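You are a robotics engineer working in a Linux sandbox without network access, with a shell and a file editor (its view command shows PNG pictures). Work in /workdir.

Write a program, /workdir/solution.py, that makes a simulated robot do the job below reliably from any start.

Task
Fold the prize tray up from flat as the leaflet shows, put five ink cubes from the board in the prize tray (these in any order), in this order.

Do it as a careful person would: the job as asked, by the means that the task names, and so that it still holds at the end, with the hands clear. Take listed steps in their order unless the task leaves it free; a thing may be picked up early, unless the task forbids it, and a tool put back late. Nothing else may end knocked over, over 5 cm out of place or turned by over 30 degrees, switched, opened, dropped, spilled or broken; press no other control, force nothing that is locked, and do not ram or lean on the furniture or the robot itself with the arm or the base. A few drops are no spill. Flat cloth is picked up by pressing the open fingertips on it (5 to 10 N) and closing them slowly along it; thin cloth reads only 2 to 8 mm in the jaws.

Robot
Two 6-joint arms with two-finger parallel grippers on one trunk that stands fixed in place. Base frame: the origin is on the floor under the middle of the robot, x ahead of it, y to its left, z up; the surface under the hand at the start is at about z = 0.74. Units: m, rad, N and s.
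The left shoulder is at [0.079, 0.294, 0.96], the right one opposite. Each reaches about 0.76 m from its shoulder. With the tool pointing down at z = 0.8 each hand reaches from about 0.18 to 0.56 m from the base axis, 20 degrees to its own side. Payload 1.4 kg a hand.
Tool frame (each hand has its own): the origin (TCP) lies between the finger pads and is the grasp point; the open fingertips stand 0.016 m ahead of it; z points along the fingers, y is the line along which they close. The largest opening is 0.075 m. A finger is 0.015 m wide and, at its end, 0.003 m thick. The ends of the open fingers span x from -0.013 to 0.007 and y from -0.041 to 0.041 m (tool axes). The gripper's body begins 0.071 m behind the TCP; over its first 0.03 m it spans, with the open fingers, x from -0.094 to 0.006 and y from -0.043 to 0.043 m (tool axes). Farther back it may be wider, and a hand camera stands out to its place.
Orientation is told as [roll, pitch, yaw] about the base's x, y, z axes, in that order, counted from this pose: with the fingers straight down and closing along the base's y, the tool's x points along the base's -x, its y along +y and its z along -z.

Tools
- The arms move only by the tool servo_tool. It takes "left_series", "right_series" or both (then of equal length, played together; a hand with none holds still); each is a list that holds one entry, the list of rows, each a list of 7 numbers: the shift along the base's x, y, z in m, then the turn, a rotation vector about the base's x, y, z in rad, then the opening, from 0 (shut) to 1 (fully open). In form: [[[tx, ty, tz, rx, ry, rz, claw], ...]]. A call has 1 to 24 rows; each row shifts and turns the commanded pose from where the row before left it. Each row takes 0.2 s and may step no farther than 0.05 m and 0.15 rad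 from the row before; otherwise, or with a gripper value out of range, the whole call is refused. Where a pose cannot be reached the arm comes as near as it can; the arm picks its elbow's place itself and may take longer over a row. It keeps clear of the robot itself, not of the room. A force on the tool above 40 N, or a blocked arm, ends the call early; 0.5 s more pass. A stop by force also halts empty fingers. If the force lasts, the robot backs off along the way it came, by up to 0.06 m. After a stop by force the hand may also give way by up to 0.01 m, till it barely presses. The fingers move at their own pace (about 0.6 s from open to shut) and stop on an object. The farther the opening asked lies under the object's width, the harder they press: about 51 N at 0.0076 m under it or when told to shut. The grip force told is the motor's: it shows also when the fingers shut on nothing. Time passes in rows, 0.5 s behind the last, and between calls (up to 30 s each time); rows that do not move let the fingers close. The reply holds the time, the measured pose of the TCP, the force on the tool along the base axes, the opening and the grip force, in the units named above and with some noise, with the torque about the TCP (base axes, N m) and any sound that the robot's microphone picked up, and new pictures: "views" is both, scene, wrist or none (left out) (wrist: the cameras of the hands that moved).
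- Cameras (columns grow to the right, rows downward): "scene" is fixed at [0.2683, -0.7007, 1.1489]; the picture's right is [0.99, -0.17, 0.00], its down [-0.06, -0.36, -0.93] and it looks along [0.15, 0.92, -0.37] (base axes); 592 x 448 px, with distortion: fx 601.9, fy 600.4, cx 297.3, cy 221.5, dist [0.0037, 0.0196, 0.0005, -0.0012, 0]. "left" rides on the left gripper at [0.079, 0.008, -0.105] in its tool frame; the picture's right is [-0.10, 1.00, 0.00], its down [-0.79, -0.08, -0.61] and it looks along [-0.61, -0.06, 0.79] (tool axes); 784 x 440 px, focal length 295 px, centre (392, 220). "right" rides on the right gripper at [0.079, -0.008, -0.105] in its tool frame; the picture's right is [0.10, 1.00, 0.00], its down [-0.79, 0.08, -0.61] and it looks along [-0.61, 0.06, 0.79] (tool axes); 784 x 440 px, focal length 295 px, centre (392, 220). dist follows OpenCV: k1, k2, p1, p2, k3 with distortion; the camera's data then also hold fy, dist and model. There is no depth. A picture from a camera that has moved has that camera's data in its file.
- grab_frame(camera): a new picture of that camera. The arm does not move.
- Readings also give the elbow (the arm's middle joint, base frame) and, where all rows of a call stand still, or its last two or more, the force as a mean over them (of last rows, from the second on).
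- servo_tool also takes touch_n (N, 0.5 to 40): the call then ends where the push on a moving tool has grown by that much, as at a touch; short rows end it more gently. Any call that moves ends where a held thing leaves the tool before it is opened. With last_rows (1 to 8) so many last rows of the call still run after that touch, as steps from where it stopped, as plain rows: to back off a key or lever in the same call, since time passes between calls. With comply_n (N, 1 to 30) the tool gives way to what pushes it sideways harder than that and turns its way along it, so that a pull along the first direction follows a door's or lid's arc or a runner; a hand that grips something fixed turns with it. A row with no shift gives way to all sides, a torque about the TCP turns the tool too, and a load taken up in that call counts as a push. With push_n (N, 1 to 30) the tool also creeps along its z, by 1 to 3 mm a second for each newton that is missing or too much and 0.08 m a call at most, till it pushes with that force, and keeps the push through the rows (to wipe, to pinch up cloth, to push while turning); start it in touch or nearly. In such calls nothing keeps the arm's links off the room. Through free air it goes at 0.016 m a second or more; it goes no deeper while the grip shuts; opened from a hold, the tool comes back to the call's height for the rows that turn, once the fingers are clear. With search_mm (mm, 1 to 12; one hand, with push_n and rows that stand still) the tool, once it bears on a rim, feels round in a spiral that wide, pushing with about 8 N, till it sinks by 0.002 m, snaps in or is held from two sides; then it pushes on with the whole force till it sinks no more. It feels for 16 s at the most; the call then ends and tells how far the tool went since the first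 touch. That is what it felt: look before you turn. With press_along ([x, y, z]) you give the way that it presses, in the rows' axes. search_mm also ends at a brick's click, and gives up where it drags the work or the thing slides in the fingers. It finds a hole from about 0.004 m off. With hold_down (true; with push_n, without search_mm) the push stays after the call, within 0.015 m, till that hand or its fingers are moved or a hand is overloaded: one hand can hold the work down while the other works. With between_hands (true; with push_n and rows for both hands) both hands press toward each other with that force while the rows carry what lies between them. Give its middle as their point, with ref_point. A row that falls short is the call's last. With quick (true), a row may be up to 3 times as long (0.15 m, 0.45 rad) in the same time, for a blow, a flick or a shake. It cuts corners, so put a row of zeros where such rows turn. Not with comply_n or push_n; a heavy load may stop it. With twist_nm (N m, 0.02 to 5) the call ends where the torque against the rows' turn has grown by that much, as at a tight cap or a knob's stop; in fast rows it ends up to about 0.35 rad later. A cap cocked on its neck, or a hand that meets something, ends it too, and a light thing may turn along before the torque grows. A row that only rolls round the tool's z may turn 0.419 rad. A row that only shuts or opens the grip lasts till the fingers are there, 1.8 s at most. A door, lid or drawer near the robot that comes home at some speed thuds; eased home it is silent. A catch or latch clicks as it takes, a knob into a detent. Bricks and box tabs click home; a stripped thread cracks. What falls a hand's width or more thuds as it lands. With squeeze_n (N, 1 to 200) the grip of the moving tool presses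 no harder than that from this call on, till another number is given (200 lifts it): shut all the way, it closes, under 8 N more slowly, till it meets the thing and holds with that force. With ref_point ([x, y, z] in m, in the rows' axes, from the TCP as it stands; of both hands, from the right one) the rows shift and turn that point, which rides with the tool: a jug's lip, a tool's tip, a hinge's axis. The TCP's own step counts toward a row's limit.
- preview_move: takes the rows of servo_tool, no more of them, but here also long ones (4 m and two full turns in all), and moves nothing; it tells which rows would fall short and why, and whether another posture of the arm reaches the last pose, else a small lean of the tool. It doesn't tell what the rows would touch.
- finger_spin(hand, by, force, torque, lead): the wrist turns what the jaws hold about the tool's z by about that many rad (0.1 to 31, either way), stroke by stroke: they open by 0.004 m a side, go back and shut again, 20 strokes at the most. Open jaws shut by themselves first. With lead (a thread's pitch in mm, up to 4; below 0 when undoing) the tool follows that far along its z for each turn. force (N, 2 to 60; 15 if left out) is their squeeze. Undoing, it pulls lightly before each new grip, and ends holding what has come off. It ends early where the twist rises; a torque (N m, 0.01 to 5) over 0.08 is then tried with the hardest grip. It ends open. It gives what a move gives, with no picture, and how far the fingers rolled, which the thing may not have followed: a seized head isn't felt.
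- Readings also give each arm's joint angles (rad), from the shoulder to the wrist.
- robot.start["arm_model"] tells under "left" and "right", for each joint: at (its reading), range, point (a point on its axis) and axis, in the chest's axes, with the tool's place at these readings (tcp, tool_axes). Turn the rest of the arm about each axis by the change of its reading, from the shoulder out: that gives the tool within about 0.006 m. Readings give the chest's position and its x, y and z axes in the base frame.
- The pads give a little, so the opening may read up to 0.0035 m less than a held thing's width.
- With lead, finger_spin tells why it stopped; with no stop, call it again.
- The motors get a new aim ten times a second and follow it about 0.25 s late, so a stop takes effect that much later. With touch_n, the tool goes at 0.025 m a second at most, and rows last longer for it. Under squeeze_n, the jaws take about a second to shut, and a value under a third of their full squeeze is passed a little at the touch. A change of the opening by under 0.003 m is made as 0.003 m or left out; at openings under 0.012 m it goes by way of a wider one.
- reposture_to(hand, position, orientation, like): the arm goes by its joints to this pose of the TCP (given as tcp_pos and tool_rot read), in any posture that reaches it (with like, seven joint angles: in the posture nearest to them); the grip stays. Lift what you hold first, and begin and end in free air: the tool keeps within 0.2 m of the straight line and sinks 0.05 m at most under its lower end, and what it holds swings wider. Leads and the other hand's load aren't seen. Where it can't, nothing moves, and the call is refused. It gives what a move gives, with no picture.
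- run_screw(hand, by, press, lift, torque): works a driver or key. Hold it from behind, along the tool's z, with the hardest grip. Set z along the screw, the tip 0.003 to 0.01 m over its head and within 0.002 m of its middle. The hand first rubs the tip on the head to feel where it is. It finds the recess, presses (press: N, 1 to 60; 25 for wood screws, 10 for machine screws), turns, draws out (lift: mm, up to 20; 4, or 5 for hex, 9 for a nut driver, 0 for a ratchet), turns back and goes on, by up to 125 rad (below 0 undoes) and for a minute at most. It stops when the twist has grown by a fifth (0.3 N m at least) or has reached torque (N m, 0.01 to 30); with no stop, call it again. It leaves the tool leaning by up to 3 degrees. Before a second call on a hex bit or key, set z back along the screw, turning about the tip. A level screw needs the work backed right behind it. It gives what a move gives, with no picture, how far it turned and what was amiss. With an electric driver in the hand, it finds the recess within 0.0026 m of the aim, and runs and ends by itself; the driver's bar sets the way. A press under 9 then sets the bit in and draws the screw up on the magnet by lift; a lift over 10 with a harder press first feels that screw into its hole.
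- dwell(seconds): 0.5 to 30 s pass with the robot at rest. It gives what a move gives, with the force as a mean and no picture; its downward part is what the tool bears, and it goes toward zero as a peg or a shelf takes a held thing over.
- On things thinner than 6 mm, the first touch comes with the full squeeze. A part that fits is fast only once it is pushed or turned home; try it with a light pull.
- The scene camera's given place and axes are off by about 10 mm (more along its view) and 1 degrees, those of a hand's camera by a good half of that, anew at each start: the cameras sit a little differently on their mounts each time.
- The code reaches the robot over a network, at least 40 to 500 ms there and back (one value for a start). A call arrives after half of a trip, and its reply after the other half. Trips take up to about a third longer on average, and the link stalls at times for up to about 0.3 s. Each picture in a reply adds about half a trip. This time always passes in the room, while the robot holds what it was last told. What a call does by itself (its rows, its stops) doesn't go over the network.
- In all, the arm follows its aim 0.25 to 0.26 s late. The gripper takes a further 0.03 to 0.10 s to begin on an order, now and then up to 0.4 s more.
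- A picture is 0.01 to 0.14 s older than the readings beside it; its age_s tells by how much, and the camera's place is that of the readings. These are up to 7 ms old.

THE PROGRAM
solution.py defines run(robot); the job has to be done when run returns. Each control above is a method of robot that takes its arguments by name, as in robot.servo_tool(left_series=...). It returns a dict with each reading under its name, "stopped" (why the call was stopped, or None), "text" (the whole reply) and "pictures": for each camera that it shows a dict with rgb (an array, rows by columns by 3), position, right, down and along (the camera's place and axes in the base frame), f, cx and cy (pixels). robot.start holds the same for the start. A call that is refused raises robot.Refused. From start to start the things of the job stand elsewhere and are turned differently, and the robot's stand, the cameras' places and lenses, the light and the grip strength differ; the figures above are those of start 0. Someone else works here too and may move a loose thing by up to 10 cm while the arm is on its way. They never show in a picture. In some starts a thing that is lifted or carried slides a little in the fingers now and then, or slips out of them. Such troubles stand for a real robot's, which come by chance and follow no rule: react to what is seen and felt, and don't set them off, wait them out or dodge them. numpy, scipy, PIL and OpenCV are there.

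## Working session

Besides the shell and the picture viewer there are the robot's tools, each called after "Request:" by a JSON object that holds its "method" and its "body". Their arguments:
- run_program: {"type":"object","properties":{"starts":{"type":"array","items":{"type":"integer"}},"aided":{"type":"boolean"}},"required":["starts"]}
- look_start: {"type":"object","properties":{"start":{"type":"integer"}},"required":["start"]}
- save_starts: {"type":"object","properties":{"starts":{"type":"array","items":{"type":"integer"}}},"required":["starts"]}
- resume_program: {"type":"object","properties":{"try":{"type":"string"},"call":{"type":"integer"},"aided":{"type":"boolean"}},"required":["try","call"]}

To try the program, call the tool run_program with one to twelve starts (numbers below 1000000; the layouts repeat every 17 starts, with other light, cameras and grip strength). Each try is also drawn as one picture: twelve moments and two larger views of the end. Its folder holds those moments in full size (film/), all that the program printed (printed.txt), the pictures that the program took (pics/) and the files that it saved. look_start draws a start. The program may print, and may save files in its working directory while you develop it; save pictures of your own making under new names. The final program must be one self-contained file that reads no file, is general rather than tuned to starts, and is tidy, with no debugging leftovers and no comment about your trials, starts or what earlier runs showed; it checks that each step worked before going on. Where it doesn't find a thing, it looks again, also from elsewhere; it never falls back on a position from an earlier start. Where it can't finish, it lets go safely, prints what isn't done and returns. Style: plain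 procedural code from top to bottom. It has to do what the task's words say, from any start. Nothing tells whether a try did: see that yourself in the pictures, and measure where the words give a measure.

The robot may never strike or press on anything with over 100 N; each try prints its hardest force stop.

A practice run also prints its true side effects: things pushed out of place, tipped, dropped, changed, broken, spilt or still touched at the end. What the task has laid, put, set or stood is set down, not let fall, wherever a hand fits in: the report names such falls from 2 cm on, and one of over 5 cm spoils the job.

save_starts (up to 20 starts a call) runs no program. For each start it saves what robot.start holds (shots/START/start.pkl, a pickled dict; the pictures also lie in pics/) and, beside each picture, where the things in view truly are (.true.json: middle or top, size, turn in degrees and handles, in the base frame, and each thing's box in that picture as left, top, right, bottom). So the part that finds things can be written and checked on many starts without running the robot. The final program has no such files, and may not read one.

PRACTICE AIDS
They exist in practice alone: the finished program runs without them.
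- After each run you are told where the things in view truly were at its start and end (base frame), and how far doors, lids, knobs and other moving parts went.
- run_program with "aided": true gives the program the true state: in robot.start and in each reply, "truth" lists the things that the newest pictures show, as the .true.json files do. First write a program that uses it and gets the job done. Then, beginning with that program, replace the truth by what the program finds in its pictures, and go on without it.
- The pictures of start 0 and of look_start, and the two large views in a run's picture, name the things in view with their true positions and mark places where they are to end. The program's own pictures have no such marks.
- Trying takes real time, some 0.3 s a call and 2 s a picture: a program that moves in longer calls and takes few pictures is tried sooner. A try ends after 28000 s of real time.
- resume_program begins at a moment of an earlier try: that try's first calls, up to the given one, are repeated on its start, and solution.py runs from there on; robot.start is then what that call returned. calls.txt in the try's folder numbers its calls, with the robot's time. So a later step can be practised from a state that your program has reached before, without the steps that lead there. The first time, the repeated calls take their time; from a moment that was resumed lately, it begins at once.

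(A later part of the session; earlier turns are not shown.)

```bash
cd /workdir && ls && wc -l a_base.py b_arm.py c_see.py d_fold.py e_cubes.py f_run.py dev.py && cat mk.sh && cat a_base.py
```

```text
__pycache__
a_base.py
aid.py
b_arm.py
c_see.py
cal.pkl
chk.py
cr.sh
ctl.py
d_fold.py
dev.py
e_cubes.py
ed.py
f.sh
f_run.py
fin.py
final.py
g.sh
h.sh
kin.py
last.sh
mk.sh
mont.py
old
pics
res.sh
runs
shots
show.py
solution.py
stage0.py
start0
steps.py
t_box.py
t_c.py
t_cu.py
t_lib.py
t_lift.py
t_map.py
t_old.py
t_pin.py
t_pl.py
t_tuck.py
t_w.py
v
vis1.py
x1.py
x2.py
x3.py
x4.py
x5.py
x6.py
x7.py
x8.py
x9.py
  105 a_base.py
  215 b_arm.py
  389 c_see.py
  466 d_fold.py
  247 e_cubes.py
   47 f_run.py
   55 dev.py
 1524 total
#!/bin/bash
cd /workdir; for f in a_base.py b_arm.py c_see.py d_fold.py e_cubes.py f_run.py dev.py "$@"; do cat $f; echo; echo; done > solution.py; python3 -m py_compile solution.py
"""Fold the prize tray up from its flat blank, then put the five ink cubes from the board into it.

Lengths are in metres and angles in degrees, joint angles and rotation vectors in radians. Each hand is
commanded in a frame that lies on the table (origin 'c', axes 'T'). The tray is such a frame: x runs
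across it, y along it; 'side' (-1, 1) picks a long wall and 'end' (-1, 1) an end wall.
"""
import collections
import itertools

import cv2
import numpy as np
from scipy.spatial.transform import Rotation

X, Y, UP = np.eye(3)
TABLE = dict(c=np.array([0.0, 0.0, 0.74]), T=np.eye(3))

# The blank.
CARD = 0.0018
WALL_HINGE, WALL = 0.0633, 0.044
EAR_HINGE = 0.0934
END_HINGE, OUTER, TOP, INNER = 0.0958, 0.0441, 0.0048, 0.0428
QUARTER = np.array([[58, 187.5], [61, 140], [64.5, 140], [65.3, 149], [69, 153.3], [90, 153.3], [103.3, 128],
                    [105.7, 94.5], [107.2, 94.5]]) / 1000
OUTLINE = np.vstack([QUARTER, QUARTER[::-1] * [1, -1], QUARTER * [-1, -1], QUARTER[::-1] * [-1, 1]])
BOX = np.array([[1, 1], [1, -1], [-1, -1], [-1, 1]]) * [0.0655, 0.097]

# The ink cubes.
CUBES, CUBE, CUBE_HEIGHT, LABEL, BOARD = 5, 0.032, 0.02, 0.0253, 0.01

# The hands, in their tool frames.
TCP, TIP = np.zeros(3), np.array([0.0, 0.0, 0.016])
OPEN = 0.074
DOWN = np.diag([-1.0, 1.0, -1.0])
FINGER = np.array([[-45, 0, -39.5], [-7.35, 0, 16], [6, 0, 16], [6, 2.5, 16], [6, 7.07, -10.6], [8.7, 18.3, -45]]) / 1000


# ---------------------------------------------------------------- geometry

def sin(angle):
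    return np.sin(np.radians(angle))


def cos(angle):
    return np.cos(np.radians(angle))


def rotation(vector):
    return Rotation.from_rotvec(vector).as_matrix()


def rotation_vector(R):
    return Rotation.from_matrix(R).as_rotvec()


def about(axis, radians):
    K = np.array([[0, -axis[2], axis[1]], [axis[2], 0, -axis[0]], [-axis[1], axis[0], 0]])
    return np.eye(3) + np.sin(radians) * K + (1 - np.cos(radians)) * K @ K


def yawed(angle):
    return about(UP, np.radians(angle))


def heading(direction):
    return np.degrees(np.arctan2(direction[1], direction[0]))


def leaning(direction, angle):
    """The turn that swings an upright tool's fingertips toward a level direction."""
    return about(np.cross(direction, UP), np.radians(angle))


def facing(direction):
    """Axes of an upright tool whose camera looks toward a level direction."""
    return yawed(heading(direction)) @ DOWN


def nearest_rotation(M):
    U, _, V = np.linalg.svd(M)
    return U @ V


def points_along(corners, step, trim=0.0):
    """Evenly spread points on a chain of lines, and the direction of the line at each."""
    points, directions = [], []
    for a, b in zip(corners[:-1], corners[1:]):
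        length = np.linalg.norm(b - a)
        n = max(1, int((length - 2 * trim) / step))
        for i in range(n):
            points.append(a + (b - a) / length * (trim + (i + 0.5) / n * (length - 2 * trim)))
            directions.append((b - a) / length)
    return np.array(points), np.array(directions)


def solve(misfit, x, mean, spread, scale):
    """Robust least squares with a Gaussian prior. Gives the fit, its misfits and its covariance."""
    for _ in range(3):
        r = misfit(x)
        J = np.stack([(misfit(x + step) - r) / 1e-3 for step in np.diag(spread) * 1e-3], 1)
        w = 1 / (1 + (r / scale) ** 2)
        H = J.T @ (J * w[:, None]) + np.eye(len(x))
        x = x - spread * np.linalg.solve(H, J.T @ (w * r) + (x - mean) / spread)
    return x, misfit(x), np.linalg.inv(H) * np.outer(spread, spread)
```

```bash
cd /workdir && cat b_arm.py
```

```text
# ---------------------------------------------------------------- the arms

JOINTS = [0, 1, 3, 4, 5, 6]
STIFFNESS = np.array([80.0, 80.0, 80.0, 25.0, 10.0, 10.0])
STICTION = np.radians([0.25, 0.65, 0.45, 0.28, 0.42, 0.38])
# What the readings miss: joint offsets, shift and tilt of the arm's foot, shift of the tool, sag under gravity.
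ERROR_MEAN = np.radians(np.r_[np.zeros(10), -1.2, np.zeros(3), 0.05, 0.12, 0.6, 0.8])
ERROR_SPREAD = np.r_[np.radians([3, 1.5, 1.5, 4, 3, 5]), 0.01, 0.01, 0.02, np.radians([0.7, 0.7]), [0.001] * 3,
                     np.radians([0.05, 0.08, 0.2, 0.3])]


def make_hand(robot, name):
    model = robot.start['arm_model'][name]
    axes = np.array(model['axis'])[JOINTS]
    chest = np.array(robot.start['chest position'])
    hand = dict(robot=robot, name=name, sign=1 if name == 'left' else -1, frame=TABLE,
                q0=np.array(model['at'])[JOINTS], limits=np.array(model['range'])[JOINTS],
                points=np.array(model['point'])[JOINTS] + chest, axes=axes / np.linalg.norm(axes, axis=1)[:, None],
                tcp=np.array(model['tcp']) + chest, tool=nearest_rotation(np.array(model['tool_axes']).T),
                errors=ERROR_MEAN.copy(), clicks=0, parked=False)
    hand['limits'][2, 0] = 0.3  # keep the elbow a little bent
    take_readings(hand, robot.start)
    forget_command(hand)
    hand['mount'] = find_mount(hand, robot.start['pictures'][name])
    return hand


def chain(hand, q):
    """Place and axes of the tool as the robot reads them, with a point on each joint's axis and that axis."""
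    R, shift = np.eye(3), np.zeros(3)
    points, axes = np.zeros((6, 3)), np.zeros((6, 3))
    for i in range(6):
        points[i], axes[i] = R @ hand['points'][i] + shift, R @ hand['axes'][i]
        R = R @ about(hand['axes'][i], q[i] - hand['q0'][i])
        shift = points[i] - R @ hand['points'][i]
    return R @ hand['tcp'] + shift, R @ hand['tool'], points, axes


def gravity_torques(hand, q):
    p, _, points, axes = chain(hand, q)
    centres = np.array([(points[1] + points[2]) / 2, (points[2] + points[3]) / 2, points[4], (points[5] + p) / 2])
    weights = 9.8 * np.array([1.4, 1.0, 0.7, 0.7])
    levers = [weights[k:] @ (centres[k:] - points[k + 1]) for k in range(4)]
    return np.array([lever[0] * axis[1] - lever[1] * axis[0] for lever, axis in zip(levers, axes[1:])])


def true_chain(hand, q, errors=None, frame=None):
    """The same as chain, with the arm's errors made up for, in the hand's frame."""
    errors = hand['errors'] if errors is None else errors
    frame = frame or hand['frame']
    p, R, points, axes = chain(hand, q + errors[:6] + np.r_[0, errors[14:] * gravity_torques(hand, q), 0])
    turn = frame['T'].T @ about(X, errors[9]) @ about(Y, errors[10])
    foot = hand['points'][0]
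    origin = (foot + errors[6:9] - frame['c']) @ frame['T']
    return origin + turn @ (p + R @ errors[11:14] - foot), turn @ R, origin + (points - foot) @ turn.T, axes @ turn.T


def inverse(hand, forward, p, R, q):
    """Joint angles near q that bring the tool to a pose, and by how much they miss it."""
    for _ in range(30):
        p1, R1, points, axes = forward(hand, q)
        miss = np.r_[p - p1, 0.3 * rotation_vector(R @ R1.T)]
        if np.linalg.norm(miss) < 5e-5:
            break
        J = np.vstack([np.cross(axes, p1 - points).T, 0.3 * axes.T])
        step = np.linalg.solve(J.T @ J + 5e-5 * np.eye(6), J.T @ miss)
        q = q + step * min(1, 0.4 / np.abs(step).max())
    return q, np.linalg.norm(miss)


def margin(hand, p, R, at=TIP):
    """How far the joints stay from their limits when the tool's point 'at' is at p; below zero if out of reach."""
    q, miss = inverse(hand, true_chain, p - R @ at, R, hand['q0'])
    return -1.0 if miss > 1e-3 else min((q - hand['limits'][:, 0]).min(), (hand['limits'][:, 1] - q).min())


def take_readings(hand, reply):
    name = hand['name']
    R = Rotation.from_euler('xyz', reply[name + '_tool_rot']).as_matrix() @ DOWN
    q = np.array(reply[name + '_joint angles'])[JOINTS]
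    hand['q'] = inverse(hand, chain, np.array(reply[name + '_tcp_pos']), R, q)[0]
    hand['width'], hand['grip'] = reply[name + '_width'], reply[name + '_grip_force']
    hand['reply'] = reply
    hand['clicks'] += sum(line.count('click') for line in reply.get('text', '').split('\n') if line.startswith('heard'))


def forget_command(hand):
    hand.update(aim=hand['q'].copy(), slack=np.zeros(6), load=np.zeros(6), push=np.zeros(3), opening=hand['width'])


def pose(hand, at=TIP):
    p, R = true_chain(hand, hand['q'])[:2]
    return p + R @ at, R


def plan_rows(hand, way, at, step, turn, mode):
    """Rows that lead the tool's point 'at' along a way, leading the soft joints by their friction and the wanted force.

    A stage of the way is (place, axes, opening, force); what is None or left out stays as it was.
    Mode 'free' starts from where the arm is; 'follow' does too, but keeps up the load that it bears there.
    """
    q, slack, opening, push = hand['aim'], hand['slack'], hand['opening'], hand['push']
    before, bias = q + slack + hand['load'], np.zeros(6)
    if mode == 'free':
        q, push, before = hand['q'], np.zeros(3), hand['q'] + slack
    if mode == 'follow':
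        q, push, bias = hand['q'], np.zeros(3), np.clip(before - hand['q'] - slack, -0.12, 0.12)
    low, high = hand['limits'].T
    p, R = true_chain(hand, q)[:2]
    p, last = p + R @ at, chain(hand, before)
    rows, states = [], []
    for stage in way:
        p1, R1, opening1, push1 = [old if new is None else new for old, new in zip((p, R, opening, push), (*stage, *[None] * 4))]
        spin = rotation_vector(R1 @ R.T)
        n = int(max(1, np.ceil(max(np.linalg.norm(p1 - p) / step, np.linalg.norm(spin) / turn, np.linalg.norm(push1 - push) / 3))))
        for k in np.arange(1, n + 1) / n:
            point, axes = p + k * (p1 - p), rotation(k * spin) @ R
            goal, miss = inverse(hand, true_chain, point - axes @ at, axes, q)
            if miss > 0.01 or np.abs(goal - q).max() > 0.8 or (goal < low - 0.1).any() or (goal > high + 0.1).any():
                raise ValueError('the %s hand cannot reach a place that it needs' % hand['name'])
            goal = np.clip(goal, low + 0.012, high - 0.012)
            q, slack = goal, np.clip(slack + 8 * (goal - q), -STICTION, STICTION)
            width, force = opening + k * (opening1 - opening), push + k * (push1 - push)
            points, axes = true_chain(hand, q)[2:]
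            load = np.cross(axes, point - points) @ force / STIFFNESS + bias
            now = chain(hand, np.clip(q + slack + load, low + 0.005, high - 0.005))
            shift, twist = now[0] - last[0], rotation_vector(now[1] @ last[1].T)
            parts = int(max(1, np.ceil(max(np.linalg.norm(shift) / 0.048, np.linalg.norm(twist) / 0.145))))
            rows += [[float(v) for v in (*shift / parts, *twist / parts, np.clip(width / 0.075, 0, 1))]] * parts
            states += [dict(aim=q, slack=slack, load=load, opening=width, push=force)] * parts
            last = now
        p, R, opening, push = p1, R1, opening1, push1
    return rows, states


def glide(hand, way, at=TIP, step=0.03, turn=0.1, mode=None, views=None, tag='', **options):
    """Move along a way (see plan_rows). False if the robot stopped short."""
    rows, states = plan_rows(hand, way, at, step, turn, mode)
    hand['parked'] = False
    for first in range(0, len(rows), 24):
        last = min(first + 24, len(rows))
        if views and last == len(rows):
            options['views'] = views
        reply = hand['robot'].servo_tool(**{hand['name'] + '_series': [rows[first:last]]}, **options)
        take_readings(hand, reply)
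        hand.update(states[last - 1])
        log(hand, reply, tag, at, states[-1]['aim'])  # DEV
        if reply['stopped'] or 'out of reach' in reply['text']:
            forget_command(hand)
            hand['opening'] = states[last - 1]['opening']
            return False
    return True


def place(hand, p, R, opening=None, at=TIP, tries=2, **options):
    """A short move in free air, corrected until the tool is there."""
    for _ in range(tries):
        if not glide(hand, [(p, R, opening)], at, mode='free', **options):
            return False
        p1, R1 = pose(hand, at)
        if np.linalg.norm(p1 - p) < 0.0015 and np.linalg.norm(rotation_vector(R1 @ R.T)) < 0.009:
            break
    return True


def travel(hand, p, R, opening=None, at=TIP, height=0.09, **options):
    """Rise clear of the things, cross over by the joints and come down to a pose."""
    low, high = hand['limits'].T

    def raised(q):
        point, axes = true_chain(hand, q)[:2]
        lack = max(0, height - (point + axes @ at)[2])
        return np.clip(inverse(hand, true_chain, point + lack * UP, axes, q)[0], low + 0.03, high - 0.03)

    ends = raised(hand['q']), raised(inverse(hand, true_chain, p - R @ at, R, hand['q0'])[0])
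    n = int(np.abs(ends[1] - ends[0]).max() / 0.25) + 1
    poses = [true_chain(hand, raised(q))[:2] for q in np.linspace(*ends, n + 1)]
    way = [(point + axes @ at, axes, opening if i else None) for i, (point, axes) in enumerate(poses)]
    return glide(hand, way[int(pose(hand, at)[0][2] > height):] + [(p, R), ()], at, step=0.04, turn=0.14, mode='free', **options)


def go_near(hand, p, R, opening=None, **options):
    """Take a picture from the place nearest to p, on the way to the middle of the hand's range, that the fingertips reach."""
    frame = hand['frame']
    middle = frame['T'].T @ (np.array([0.36, 0.2 * hand['sign'], TABLE['c'][2] + p[2]]) - frame['c'])
    for point in np.linspace(p, middle, 11):
        if (frame['c'] + frame['T'] @ point)[0] > 0.27 and margin(hand, point, R) > 0.08:
            return travel(hand, point, R, opening, views='wrist', **options)
    return False


def upright_for(hand, p, direction):
    """Of the two upright postures whose jaws close along a direction, the easier one to take."""
    now = pose(hand)[1]
    return max((facing(s * np.cross(UP, direction)) for s in (1, -1)),
               key=lambda R: min(0.6, margin(hand, p, R)) - 0.03 * np.linalg.norm(rotation_vector(R @ now.T)))


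def let_go(hand, opening):
    """Take the load off where the hand has got to, then open the jaws."""
    glide(hand, [(*pose(hand), None, 0 * UP), ()])
    glide(hand, [(None, None, opening), (), ()], squeeze_n=200)


def withdraw(hand):
    """Let go of whatever is touched and rise clear of it."""
    let_go(hand, min(OPEN, hand['width'] + 0.025))
    p = pose(hand)[0]
    glide(hand, [(np.r_[p[:2], max(p[2], 0.1)],)], mode='free', tag='away')


def park(hand):
    frame, hand['frame'] = hand['frame'], TABLE
    hand['parked'] = travel(hand, np.array([0.3, 0.4 * hand['sign'], 0.18]), DOWN, OPEN, height=0.14, squeeze_n=200)
    hand['frame'] = frame
```

```bash
cd /workdir && cat c_see.py
```

```text
# ---------------------------------------------------------------- pictures

def project(view, points):
    """Pixels of points that are given in the view's frame."""
    local = (points - view['eye']) @ view['axes']
    return local[..., :2] / np.maximum(local[..., 2:], 1e-3) * view['f'] + view['centre']


def sample(image, pixels):
    """The image's values at the pixels; zero outside it."""
    grid = pixels.astype(np.float32).reshape(-1, pixels.shape[-2], 2)
    return cv2.remap(image, grid, None, cv2.INTER_LINEAR).reshape(pixels.shape[:-1] + image.shape[2:])


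def shifted(view, x):
    return dict(view, eye=view['eye'] + x[:3], axes=rotation(x[3:]) @ view['axes'])


def seen_from(view, c, T):
    """The view in the frame that has origin c and axes T in the view's present frame."""
    return dict(view, eye=T.T @ (view['eye'] - c), axes=T.T @ view['axes'])


def normals(view, points, directions):
    """Pixels of points on lines, and unit vectors across the lines' images."""
    pixels = project(view, points)
    along = project(view, points + directions * 1e-4) - pixels
    return pixels, along[..., ::-1] * [1, -1] / (np.linalg.norm(along, axis=-1, keepdims=True) + 1e-12)


def find_edges(image, pixels, across, reach):
    """Where, within reach across each pixel, the image rises most steeply, and by how much."""
    steps = np.arange(-reach - 2, reach + 2.01, 0.5)
    profile = sample(image, pixels[:, None] + steps[None, :, None] * across[:, None])
    rise, steps = profile[:, 4:] - profile[:, :-4], steps[2:-2]
    k = np.argmax(rise[:, 1:-1] * (1 - 0.3 * (steps[1:-1] / (reach + 1)) ** 2), 1) + 1
    a, b, c = (rise[np.arange(len(k)), k + i] for i in (-1, 0, 1))
    offset = steps[k] + 0.5 * np.clip(0.5 * (a - c) / np.minimum(a - 2 * b + c, -1e-6), -1, 1)
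    return pixels + offset[:, None] * across, b


def find_mount(hand, picture):
    """Place and axes of a hand's camera in the tool frame, from the outline of the fingers."""
    s = hand['sign']
    axes = np.array([[-0.0976 * s, 0.9952, 0], [-0.7871, -0.0772 * s, -0.612], [-0.609, -0.0597 * s, 0.7909]]).T
    view = dict(eye=np.array([0.079, 0.008 * s, -0.105]), axes=nearest_rotation(axes), f=picture['f'],
                centre=np.array([picture['cx'], picture['cy']]) - 0.5)
    points, directions = [], []
    for s in (-1, 1):
        corners = (FINGER + Y * hand['width'] / 2) * [1, s, 1]
        for a, b, n in zip(corners[:-1], corners[1:], (12, 3, 2, 6, 12)):
            trim = 0.2 if n < 7 else 0.05
            points += [a + (b - a) * (trim + (1 - 2 * trim) * (i + 0.5) / n) for i in range(n)]
            directions += [(b - a) * s] * n
    points, directions = np.array(points), np.array(directions)
    image = np.log(cv2.GaussianBlur(picture['rgb'].max(2).astype(np.float32), (0, 0), 0.7) + 15)
    x = np.zeros(6)
    for reach in (28, 15, 8, 5, 3, 2, 2):
        pixels, across = normals(shifted(view, x), points, directions)
        edges, rise = find_edges(image, pixels, across, reach)
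        x = solve(lambda x: 2 * ((project(shifted(view, x), points) - edges) * across).sum(1)[rise > 0.2],
                  x, np.zeros(6), np.array([0.0045] * 3 + [0.006] * 3), max(1, reach / 2))[0]
    return shifted(view, x)


def take_view(hand):
    """The picture in the hand's last reply, or else a new one, with the camera's pose in the hand's frame."""
    if hand['name'] not in hand['reply'].get('pictures', {}):
        hand['reply'] = hand['robot'].grab_frame(camera=hand['name'])
        log(hand, hand['reply'], '', TIP, None)  # DEV
    rgb = cv2.GaussianBlur(hand['reply']['pictures'][hand['name']]['rgb'].astype(np.float32), (0, 0), 0.7)
    clear = np.zeros(rgb.shape[:2], np.float32)
    clear[3:-3, 3:-3] = 1
    body = np.array([[x, y, z] for x in (-0.096, 0.012) for y in (-0.068, 0.068) for z in (-0.066, -0.075)])
    finger = np.vstack([FINGER, [[-0.096, 0, -0.07], [-0.05, 0.012, -0.04], [-0.096, 0.02, -0.07], [0.008, 0, -0.06], [0.01, 0.024, -0.06]]])
    held = [np.array(list(itertools.product((-0.021, 0.021), (-0.017, 0.017), (-0.005, 0.028))))] * int(holds_cube(hand))
    for part in [body] + [(finger + Y * hand['width'] / 2) * [1, s, 1] for s in (-1, 1)] + held:
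        hull = cv2.convexHull(project(hand['mount'], part).round().astype(np.int32))
        cv2.fillConvexPoly(clear, hull, 0)
        cv2.polylines(clear, [hull], True, 0, 9)
    p, R = pose(hand, hand['mount']['eye'])
    red, green, blue = np.moveaxis(rgb, 2, 0)
    view = dict(hand['mount'], eye=p, axes=R @ hand['mount']['axes'], q=hand['q'].copy(), rgb=rgb, clear=clear,
                teal=(np.minimum(green, 1.1 * blue) - red) / (green + red + 20))
    keep(hand, view)  # DEV
    return view


def plane(xs, ys, z):
    """A level grid of points; rows go along x, columns along y."""
    return np.stack(np.broadcast_arrays(xs[:, None], ys[None, :], z), -1)


# ---------------------------------------------------------------- finding the blank, and learning the arms' errors from it

def search_outline(view, outline, reach, yaws, cell=0.004, height=0.0, least=1.0):
    """Best fit of a teal shape near the origin of the view's frame: likeness (0 to 1), centre, axes.

    Of a shape with a height only the rim counts, as things may stand in it. 'least' is the share that should be in view.
    """
    half, slack = int(np.linalg.norm(outline, axis=1).max() / cell) + 5, int(reach / cell)
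    steps = np.arange(-half - slack, half + slack + 1) * cell
    pixels = project(view, np.array([plane(steps, steps, z) for z in (0.0, height)]))
    evidence = (np.where(sample(view['teal'], pixels) > 0.16, 1, -1) * sample(view['clear'], pixels)).min(0).astype(np.float32)
    centres = plane(steps[half:-half], steps[half:-half], 0.0)
    best, square = (-np.inf, None, None), np.ones((9, 9), np.uint8)
    for yaw in yaws:
        shape = np.zeros((2 * half + 1,) * 2, np.uint8)
        corners = outline @ yawed(yaw)[:2, :2].T / cell + half
        cv2.fillPoly(shape, [(corners[:, ::-1] * 16).round().astype(np.int32)], 1, shift=4)
        kernel = 2 * shape.astype(np.float32) - cv2.dilate(shape, square) - (height > 0) * cv2.erode(shape, square)
        seen = cv2.matchTemplate(np.abs(evidence), np.abs(kernel), cv2.TM_CCORR)
        score = cv2.matchTemplate(evidence, kernel, cv2.TM_CCORR) / np.maximum(seen, least * np.abs(kernel).sum())
        if score.max() > best[0]:
            best = score.max(), centres[np.unravel_index(np.argmax(score), score.shape)], yawed(yaw)
    return best


def fit_blank(view):
    """The camera's pose over the flat blank, refined on its outline, with its covariance; None if too little fits."""
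    corners = np.c_[np.vstack([OUTLINE, OUTLINE[:1]]), np.full(len(OUTLINE) + 1, 0.0015)]
    points, directions = points_along(corners[::-1], 0.004, 0.001)
    x = np.zeros(6)
    for reach in (14, 8, 5, 3, 2, 2):
        pixels, across = normals(shifted(view, x), points, directions)
        edges, rise = find_edges(view['teal'], pixels, across, reach)
        inside, outside = (sample(view['teal'], edges + k * across) for k in (3, -3))
        good = (rise > 0.07) & (inside > 0.15) & (outside < 0.13) & (sample(view['clear'], edges) > 0.99)
        x, misfits, covariance = solve(lambda x: 2 * ((project(shifted(view, x), points) - edges) * across).sum(1)[good],
                                       x, np.zeros(6), np.array([0.03] * 3 + [0.1] * 3), max(1, reach / 2))
    if np.sum(np.abs(misfits) < 2) < 70:
        return None
    return dict(shifted(view, x), covariance=covariance + np.diag([0.0006] * 3 + [0.003] * 3) ** 2)


def learn_errors(hand, tray, views, tray_spread):
    """Fit the arm's errors and the blank's place to the camera poses that were seen. Gives the rms misfit."""
    weights = [np.linalg.inv(np.linalg.cholesky(view['covariance'])) for view in views]

    def frame(x):
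        return dict(c=tray['c'] + [x[-3], x[-2], 0], T=about(UP, x[-1]) @ tray['T'])

    def misfit(x):
        poses = [true_chain(hand, view['q'], x[:-3], frame(x))[:2] for view in views]
        return np.concatenate([weight @ np.r_[p + R @ hand['mount']['eye'] - view['eye'],
                                              rotation_vector(R @ hand['mount']['axes'] @ view['axes'].T)]
                               for (p, R), view, weight in zip(poses, views, weights)])

    x, misfits, _ = solve(misfit, np.r_[hand['errors'], 0, 0, 0], np.r_[ERROR_MEAN, 0, 0, 0],
                          np.r_[ERROR_SPREAD, np.array([1, 1, 5]) * tray_spread], 2.5)
    hand['errors'] = x[:-3]
    tray.update(frame(x))
    return np.sqrt(np.mean(misfits ** 2))


def find_blank(hand, tray):
    """Look for the flat blank, from where the hand is and then from elsewhere."""
    hand['frame'] = dict(TABLE, c=TABLE['c'] + 0.42 * X + 0.1 * Y)
    for spot in (None, (-0.02, 0.1), (0.03, 0.0), (-0.02, 0.25), (-0.06, -0.1), (-0.1, 0.1)):
        if spot:
            go_near(hand, np.r_[spot, 0.22], leaning(X, 10) @ DOWN, OPEN)
        likeness, c, T = search_outline(take_view(hand), OUTLINE, 0.4, range(-90, 90, 4))
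        say('find', likeness, c, heading(T[:, 0]))  # DEV
        if likeness > 0.55:
            tray.update(c=hand['frame']['c'] + c, T=T)
            return
    raise ValueError('the flat blank is not to be seen')


def sight_blank(hand, tray, stands, tray_spread):
    """Look at the blank from several stands (x, y, height, yaw, pitch, roll). Gives the views."""
    views, misfit = [], np.inf
    hand['errors'] = ERROR_MEAN.copy()
    for x, y, height, yaw, pitch, roll in stands:
        hand['frame'] = TABLE
        if not go_near(hand, np.r_[tray['c'][:2] + [x, y], height], yawed(yaw) @ leaning(X, pitch) @ leaning(Y, roll) @ DOWN, 0.0):
            continue
        hand['frame'] = tray
        view = take_view(hand)
        view = fit_blank(seen_from(view, *search_outline(view, OUTLINE, 0.12, range(-21, 22, 3))[1:]))
        if view:
            views.append(view)
            misfit = learn_errors(hand, tray, views, tray_spread)
        say('sight', hand['name'], len(views), '%.2f' % misfit)  # DEV
    if len(views) < 4 or misfit > 2:
        raise ValueError('the views of the flat blank do not agree')
    park(hand)
    return views


def learn_print(tray, views):
    """Note the card's colour and the print on the tray's floor, by which the tray is followed from here on."""
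    pixels = [project(view, plane(np.arange(-58, 59) / 1000, np.arange(-86, 87) / 1000, CARD)) for view in views]
    clear = np.array([sample(view['clear'], at) for view, at in zip(views, pixels)]) > 0.99
    teal = np.array([sample(view['teal'], at) for view, at in zip(views, pixels)])
    tray['teal'] = np.median(teal[clear])
    tray['print'] = ((strokes(teal, 15) * clear).sum(0) / np.maximum(clear.sum(0), 1)).astype(np.float32)


def strokes(teal, size):
    """Thin pale lines on teal."""
    if teal.ndim > 2:
        return np.array([strokes(layer, size) for layer in teal])
    return cv2.morphologyEx(teal, cv2.MORPH_BLACKHAT, np.ones((size, size), np.uint8))


def learn_table(tray, views):
    """Map how far each place lies inside the free part of the table; below zero off it or under another thing."""
    grid = plane(np.arange(0.1, 0.8, 0.005), np.arange(-0.4, 0.7, 0.005), TABLE['c'][2])
    local = (grid - tray['c']) @ tray['T']
    beyond = np.array([[-cv2.pointPolygonTest(OUTLINE.astype(np.float32), (float(x), float(y)), True) for x, y, _ in row] for row in local])
    votes = np.zeros(beyond.shape)
    for view in views:
        pixels = project(view, local)
        seen = sample(view['clear'], pixels) > 0.99
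        shade = np.log(sample(view['rgb'], pixels) + 10)
        shade -= np.median(shade[seen & (beyond > 0.005) & (beyond < 0.025)], 0)
        alike = (np.ptp(shade, axis=2) < 0.085) & (shade[..., 1] > -0.7) & (shade[..., 1] < 0.35)
        votes += seen * np.where(alike, 1, -1) / np.linalg.norm(local - view['eye'], axis=2) ** 2
    free = cv2.morphologyEx(((votes > 0) | (beyond < 0.002)).astype(np.uint8), cv2.MORPH_CLOSE, np.ones((3, 3), np.uint8))
    labels = cv2.connectedComponents(cv2.morphologyEx(free, cv2.MORPH_OPEN, np.ones((9, 9), np.uint8)))[1]
    free = (labels == labels.flat[np.argmin(beyond)]).astype(np.uint8)
    tray['room'] = 0.005 * (cv2.distanceTransform(free, cv2.DIST_L2, 3) - cv2.distanceTransform(1 - free, cv2.DIST_L2, 3))


def room_at(tray, points):
    return sample(tray['room'], (points[..., 1::-1] - [-0.4, 0.1]) / 0.005)


def survey(left, right):
    """Find the flat blank and learn both arms' errors, the print and the free table from it."""
    tray = dict(wall={-1: 0, 1: 0}, ear={(side, end): 0 for side in (-1, 1) for end in (-1, 1)}, end={-1: (0, 0), 1: (0, 0)},
                clicks={-1: 0, 1: 0}, tries=0)
    park(right)
    find_blank(left, tray)
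    views = sight_blank(left, tray, [(0, 0, 0.17, 0, -5, 0), (-0.03, 0, 0.07, 0, 10, 20), (-0.03, 0.02, 0.07, -30, 0, -25),
                                     (0, 0.06, 0.07, -90, 0, 0), (-0.02, 0.11, 0.06, -90, 25, 20), (0.02, -0.03, 0.07, -80, -15, -25),
                                     (-0.02, -0.04, 0.07, 60, 0, 0), (-0.06, 0, 0.15, -20, -10, 0)], 0.1)
    learn_print(tray, views)
    learn_table(tray, views)
    sight_blank(right, tray, [(-0.04, -0.12, 0.12, 45, 10, 0), (-0.03, -0.09, 0.07, 90, 25, 0), (-0.06, -0.1, 0.07, 10, 10, 30),
                              (-0.02, -0.11, 0.07, 70, 10, -20), (-0.04, -0.04, 0.07, 60, 30, 0), (-0.05, -0.2, 0.1, 0, 0, 0),
                              (0, -0.22, 0.09, 90, 25, 15)], 1e-5)
    left['frame'] = tray
    view = go_near(left, 0.14 * UP, tray['T'].T @ DOWN, OPEN) and track(left, tray)
    if not view or view['moved'] > 0.012:
        raise ValueError('the flat blank has been moved')
    return tray


# ---------------------------------------------------------------- following the tray and its flaps

def match_print(view, tray, cell, reach, yaws):
    """Best fit of the floor's print near the origin of the view's frame: likeness (0 to 1), shift, turn."""
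    half, slack = int(0.105 / cell), int(reach / cell)
    steps = np.arange(-half - slack, half + slack + 1) * cell
    pixels = project(view, plane(steps, steps, CARD))
    clear = (sample(view['clear'], pixels) > 0.99).astype(np.float32)
    teal = sample(cv2.GaussianBlur(view['teal'], (0, 0), 500 * cell), pixels)
    seen = strokes(np.where(clear > 0, teal, 0).astype(np.float32), int(0.015 / cell) | 1) * clear
    known = cv2.GaussianBlur(tray['print'], (0, 0), 400 * cell)
    grid = plane(steps[slack:-slack], steps[slack:-slack], 0.0)
    scores = []
    for yaw in yaws:
        at = (grid @ yawed(yaw))[..., 1::-1] * 1000 + [86, 58]
        inside = sample(np.ones_like(known), at)
        pattern = sample(known, at) - inside * known.mean()
        power = np.maximum(cv2.matchTemplate(seen ** 2, inside, cv2.TM_CCORR), 0.3 * np.sum(pattern ** 2))
        scores.append(cv2.matchTemplate(seen, pattern, cv2.TM_CCORR) / np.sqrt(power * np.sum(pattern ** 2)))
    scores = np.pad(scores, 1, mode='reflect')
    peak = np.array(np.unravel_index(np.argmax(scores[1:-1, 1:-1, 1:-1]), np.array(scores.shape) - 2)) + 1
    top = scores[tuple(peak)]
    low, high = (np.array([scores[tuple(peak + s * step)] for step in np.eye(3, dtype=int)]) for s in (-1, 1))
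    k, i, j = peak - 1 + 0.5 * (low - high) / np.minimum(low - 2 * top + high, -1e-9)
    return top, np.array([i - slack, j - slack, 0]) * cell, yawed(np.interp(k, np.arange(len(yaws)), yaws))


def track(hand, tray, yaws=range(-40, 41, 4)):
    """Set the tray's place by the hand's picture. Gives the view in the tray's new frame, or None if it isn't found."""
    view, closed = take_view(hand), is_closed(tray, -1) and is_closed(tray, 1)
    if closed:
        likeness, shift, turn = search_outline(view, BOX, 0.15, [yaw for yaw in yaws if abs(yaw) < 90], 0.003, WALL, 0.4)
        _, more, further = search_outline(seen_from(view, shift, turn), BOX, 0.005, range(-3, 4), 0.001, WALL, 0.1)
    else:
        _, shift, turn = match_print(view, tray, 0.003, 0.15, yaws)
        likeness, more, further = match_print(seen_from(view, shift, turn), tray, 0.001, 0.005, np.arange(-4, 4.1, 1))
    shift, turn = shift + turn @ more, turn @ further
    DEV['track'] = '%.2f %s %.1f' % (likeness, (shift[:2] * 1000).round(), heading(turn[:, 0]))  # DEV
    if likeness < (0.55 if closed else 0.35):
        say('lost', DEV['n'], DEV['track'])  # DEV
        return None
    tray.update(c=tray['c'] + tray['T'] @ shift, T=tray['T'] @ turn)
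    return dict(seen_from(view, shift, turn), moved=np.linalg.norm(shift) + 0.1 * np.linalg.norm(rotation_vector(turn)))


def wall_point(side, wall, up, along, ear=0.0):
    """A point of a long wall or its ear that lies so far from the wall's hinge and along it when flat."""
    beyond = np.maximum(0, np.abs(along) - EAR_HINGE)
    inward = beyond * sin(ear)
    return np.stack(np.broadcast_arrays(side * (WALL_HINGE + up * cos(wall) - inward * sin(wall)),
                                        along - np.sign(along) * beyond * (1 - cos(ear)),
                                        CARD / 2 + up * sin(wall) + inward * cos(wall)), -1)


def end_point(end, outer, curl, across, length):
    """A point of an end flap that lies so far from its hinge when flat; curl is the bend from outer to inner wall."""
    angles = outer, outer + np.maximum(0, 0.72 * (curl - 50)), outer + curl
    parts = np.minimum(length, OUTER), np.clip(length - OUTER, 0, TOP), np.maximum(0, length - OUTER - TOP)
    return np.stack(np.broadcast_arrays(across, end * (END_HINGE + sum(part * cos(a) for part, a in zip(parts, angles))),
                                        CARD / 2 + sum(part * sin(a) for part, a in zip(parts, angles))), -1)


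def evidence(views, tray, shape, edges, faces):
    """For each guess of a flap's shape: how many of its edge points show an edge, less its face points that aren't teal."""
    points, directions = (np.vstack(parts) for parts in zip(*(points_along(np.array(edge) / 1000, 0.005) for edge in edges)))
    on_edge, ahead, on_face = (shape(*flat.T) for flat in (points, points + 0.001 * directions, np.array(faces) / 1000))
    total = 0
    for view in views:
        teal = np.clip(view['teal'] / tray['teal'], 0.2, 0.9)
        pixels, across = normals(view, on_edge, ahead - on_edge)
        step = np.abs(sample(teal, pixels + 1.5 * across) - sample(teal, pixels - 1.5 * across))
        total = total + np.sum((np.minimum(step / 0.35, 1) - 0.25) * sample(view['clear'], pixels), -1)
        pixels = project(view, on_face)
        total = total - np.sum((sample(teal, pixels) < 0.45) * sample(view['clear'], pixels), -1)
    return total


def measure_flaps(views, tray, ends):
    """Set the angles of the long walls, and of the ears and end flaps at the given ends."""
    for side in (-1, 1):
        angles = np.arange(-2, 112.0)
        score = evidence(views, tray, lambda up, along: wall_point(side, angles[:, None], up, along),
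                         [[(44, -92), (44, 92)]], [(36, along) for along in range(-85, 86, 10)])
        for end in (-1, 1):
            score = score + evidence(views, tray, lambda up, along: wall_point(side, angles[:, None], up, end * along, tray['ear'][side, end]),
                                     [[(42.4, 96), (40, 128), (26.7, 153.3), (5, 153.3)]], [(30, 110), (28, 130), (15, 145)]) * (tray['ear'][side, end] < 8)
        tray['wall'][side] = wall = angles[np.argmax(score)]
        for end in ends if wall > 60 else ():
            angles = np.arange(-6, 150.0)
            score = evidence(views, tray, lambda up, along: wall_point(side, wall, up, end * along, angles[:, None]),
                             [[(42.4, 96), (40, 128), (26.7, 153.3), (5, 153.3)]], [(30, 110), (28, 130), (15, 145)])
            tray['ear'][side, end] = angles[np.argmax(score)]
    for end in ends:
        outer, curl = (grid.reshape(-1, 1) for grid in np.meshgrid(np.arange(0, 100.0, 2), np.arange(-4, 196.0, 2)))
        score = evidence(views, tray, lambda across, length: end_point(end, outer, curl, across, length),
                         [[(-64, 2), (-64, 44)], [(64, 2), (64, 44)], [(-61, 49), (-58, 91.7), (58, 91.7), (61, 49)]],
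                         [(across, length) for across in (-50, -25, 0, 25, 50) for length in (20, 38, 56, 70, 85)])
        tray['end'][end] = outer[np.argmax(score), 0], curl[np.argmax(score), 0]


def find_again(hand, tray):
    """Look for the tray from higher up and from several sides."""
    for offset in (0 * X, 0.1 * Y, -0.1 * Y, 0.08 * X, -0.08 * X):
        hand['frame'] = TABLE
        go_near(hand, np.r_[tray['c'][:2], 0.2] + offset, DOWN)
        hand['frame'] = tray
        if track(hand, tray, range(-180, 180, 4)):
            return
    raise ValueError('the tray is not to be seen')


def look(hand, tray, focus, out, ends=()):
    """Look down on a part of the tray from two stands, and measure the tray's place and its flaps."""
    hand['frame'], views = tray, []
    for _ in range(8):
        R = upright_for(hand, focus + 0.1 * UP, out)
        k = 1 - 2 * len(views)
        if not go_near(hand, focus + k * (0.045 * out + 0.02 * R[:, 0]) + 0.12 * UP, R, OPEN, squeeze_n=200):
            out = np.cross(UP, out)
            continue
        DEV['focus'] = focus, out, ends, len(views)  # DEV
        view = track(hand, tray)
        DEV['focus'] = None  # DEV
        if not view:
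            find_again(hand, tray)
        views = views + [view] if view and view['moved'] < 0.03 else []
        if len(views) == 2:
            measure_flaps(views, tray, ends)
            compare(tray, ends)  # DEV
            return
    raise ValueError('the tray does not come into clear view')


def still_there(hand, tray):
    """Refine the tray's place from the picture that the hand took on arriving above it. False if it was moved."""
    view = track(hand, tray)
    return not view or view['moved'] < 0.012
```

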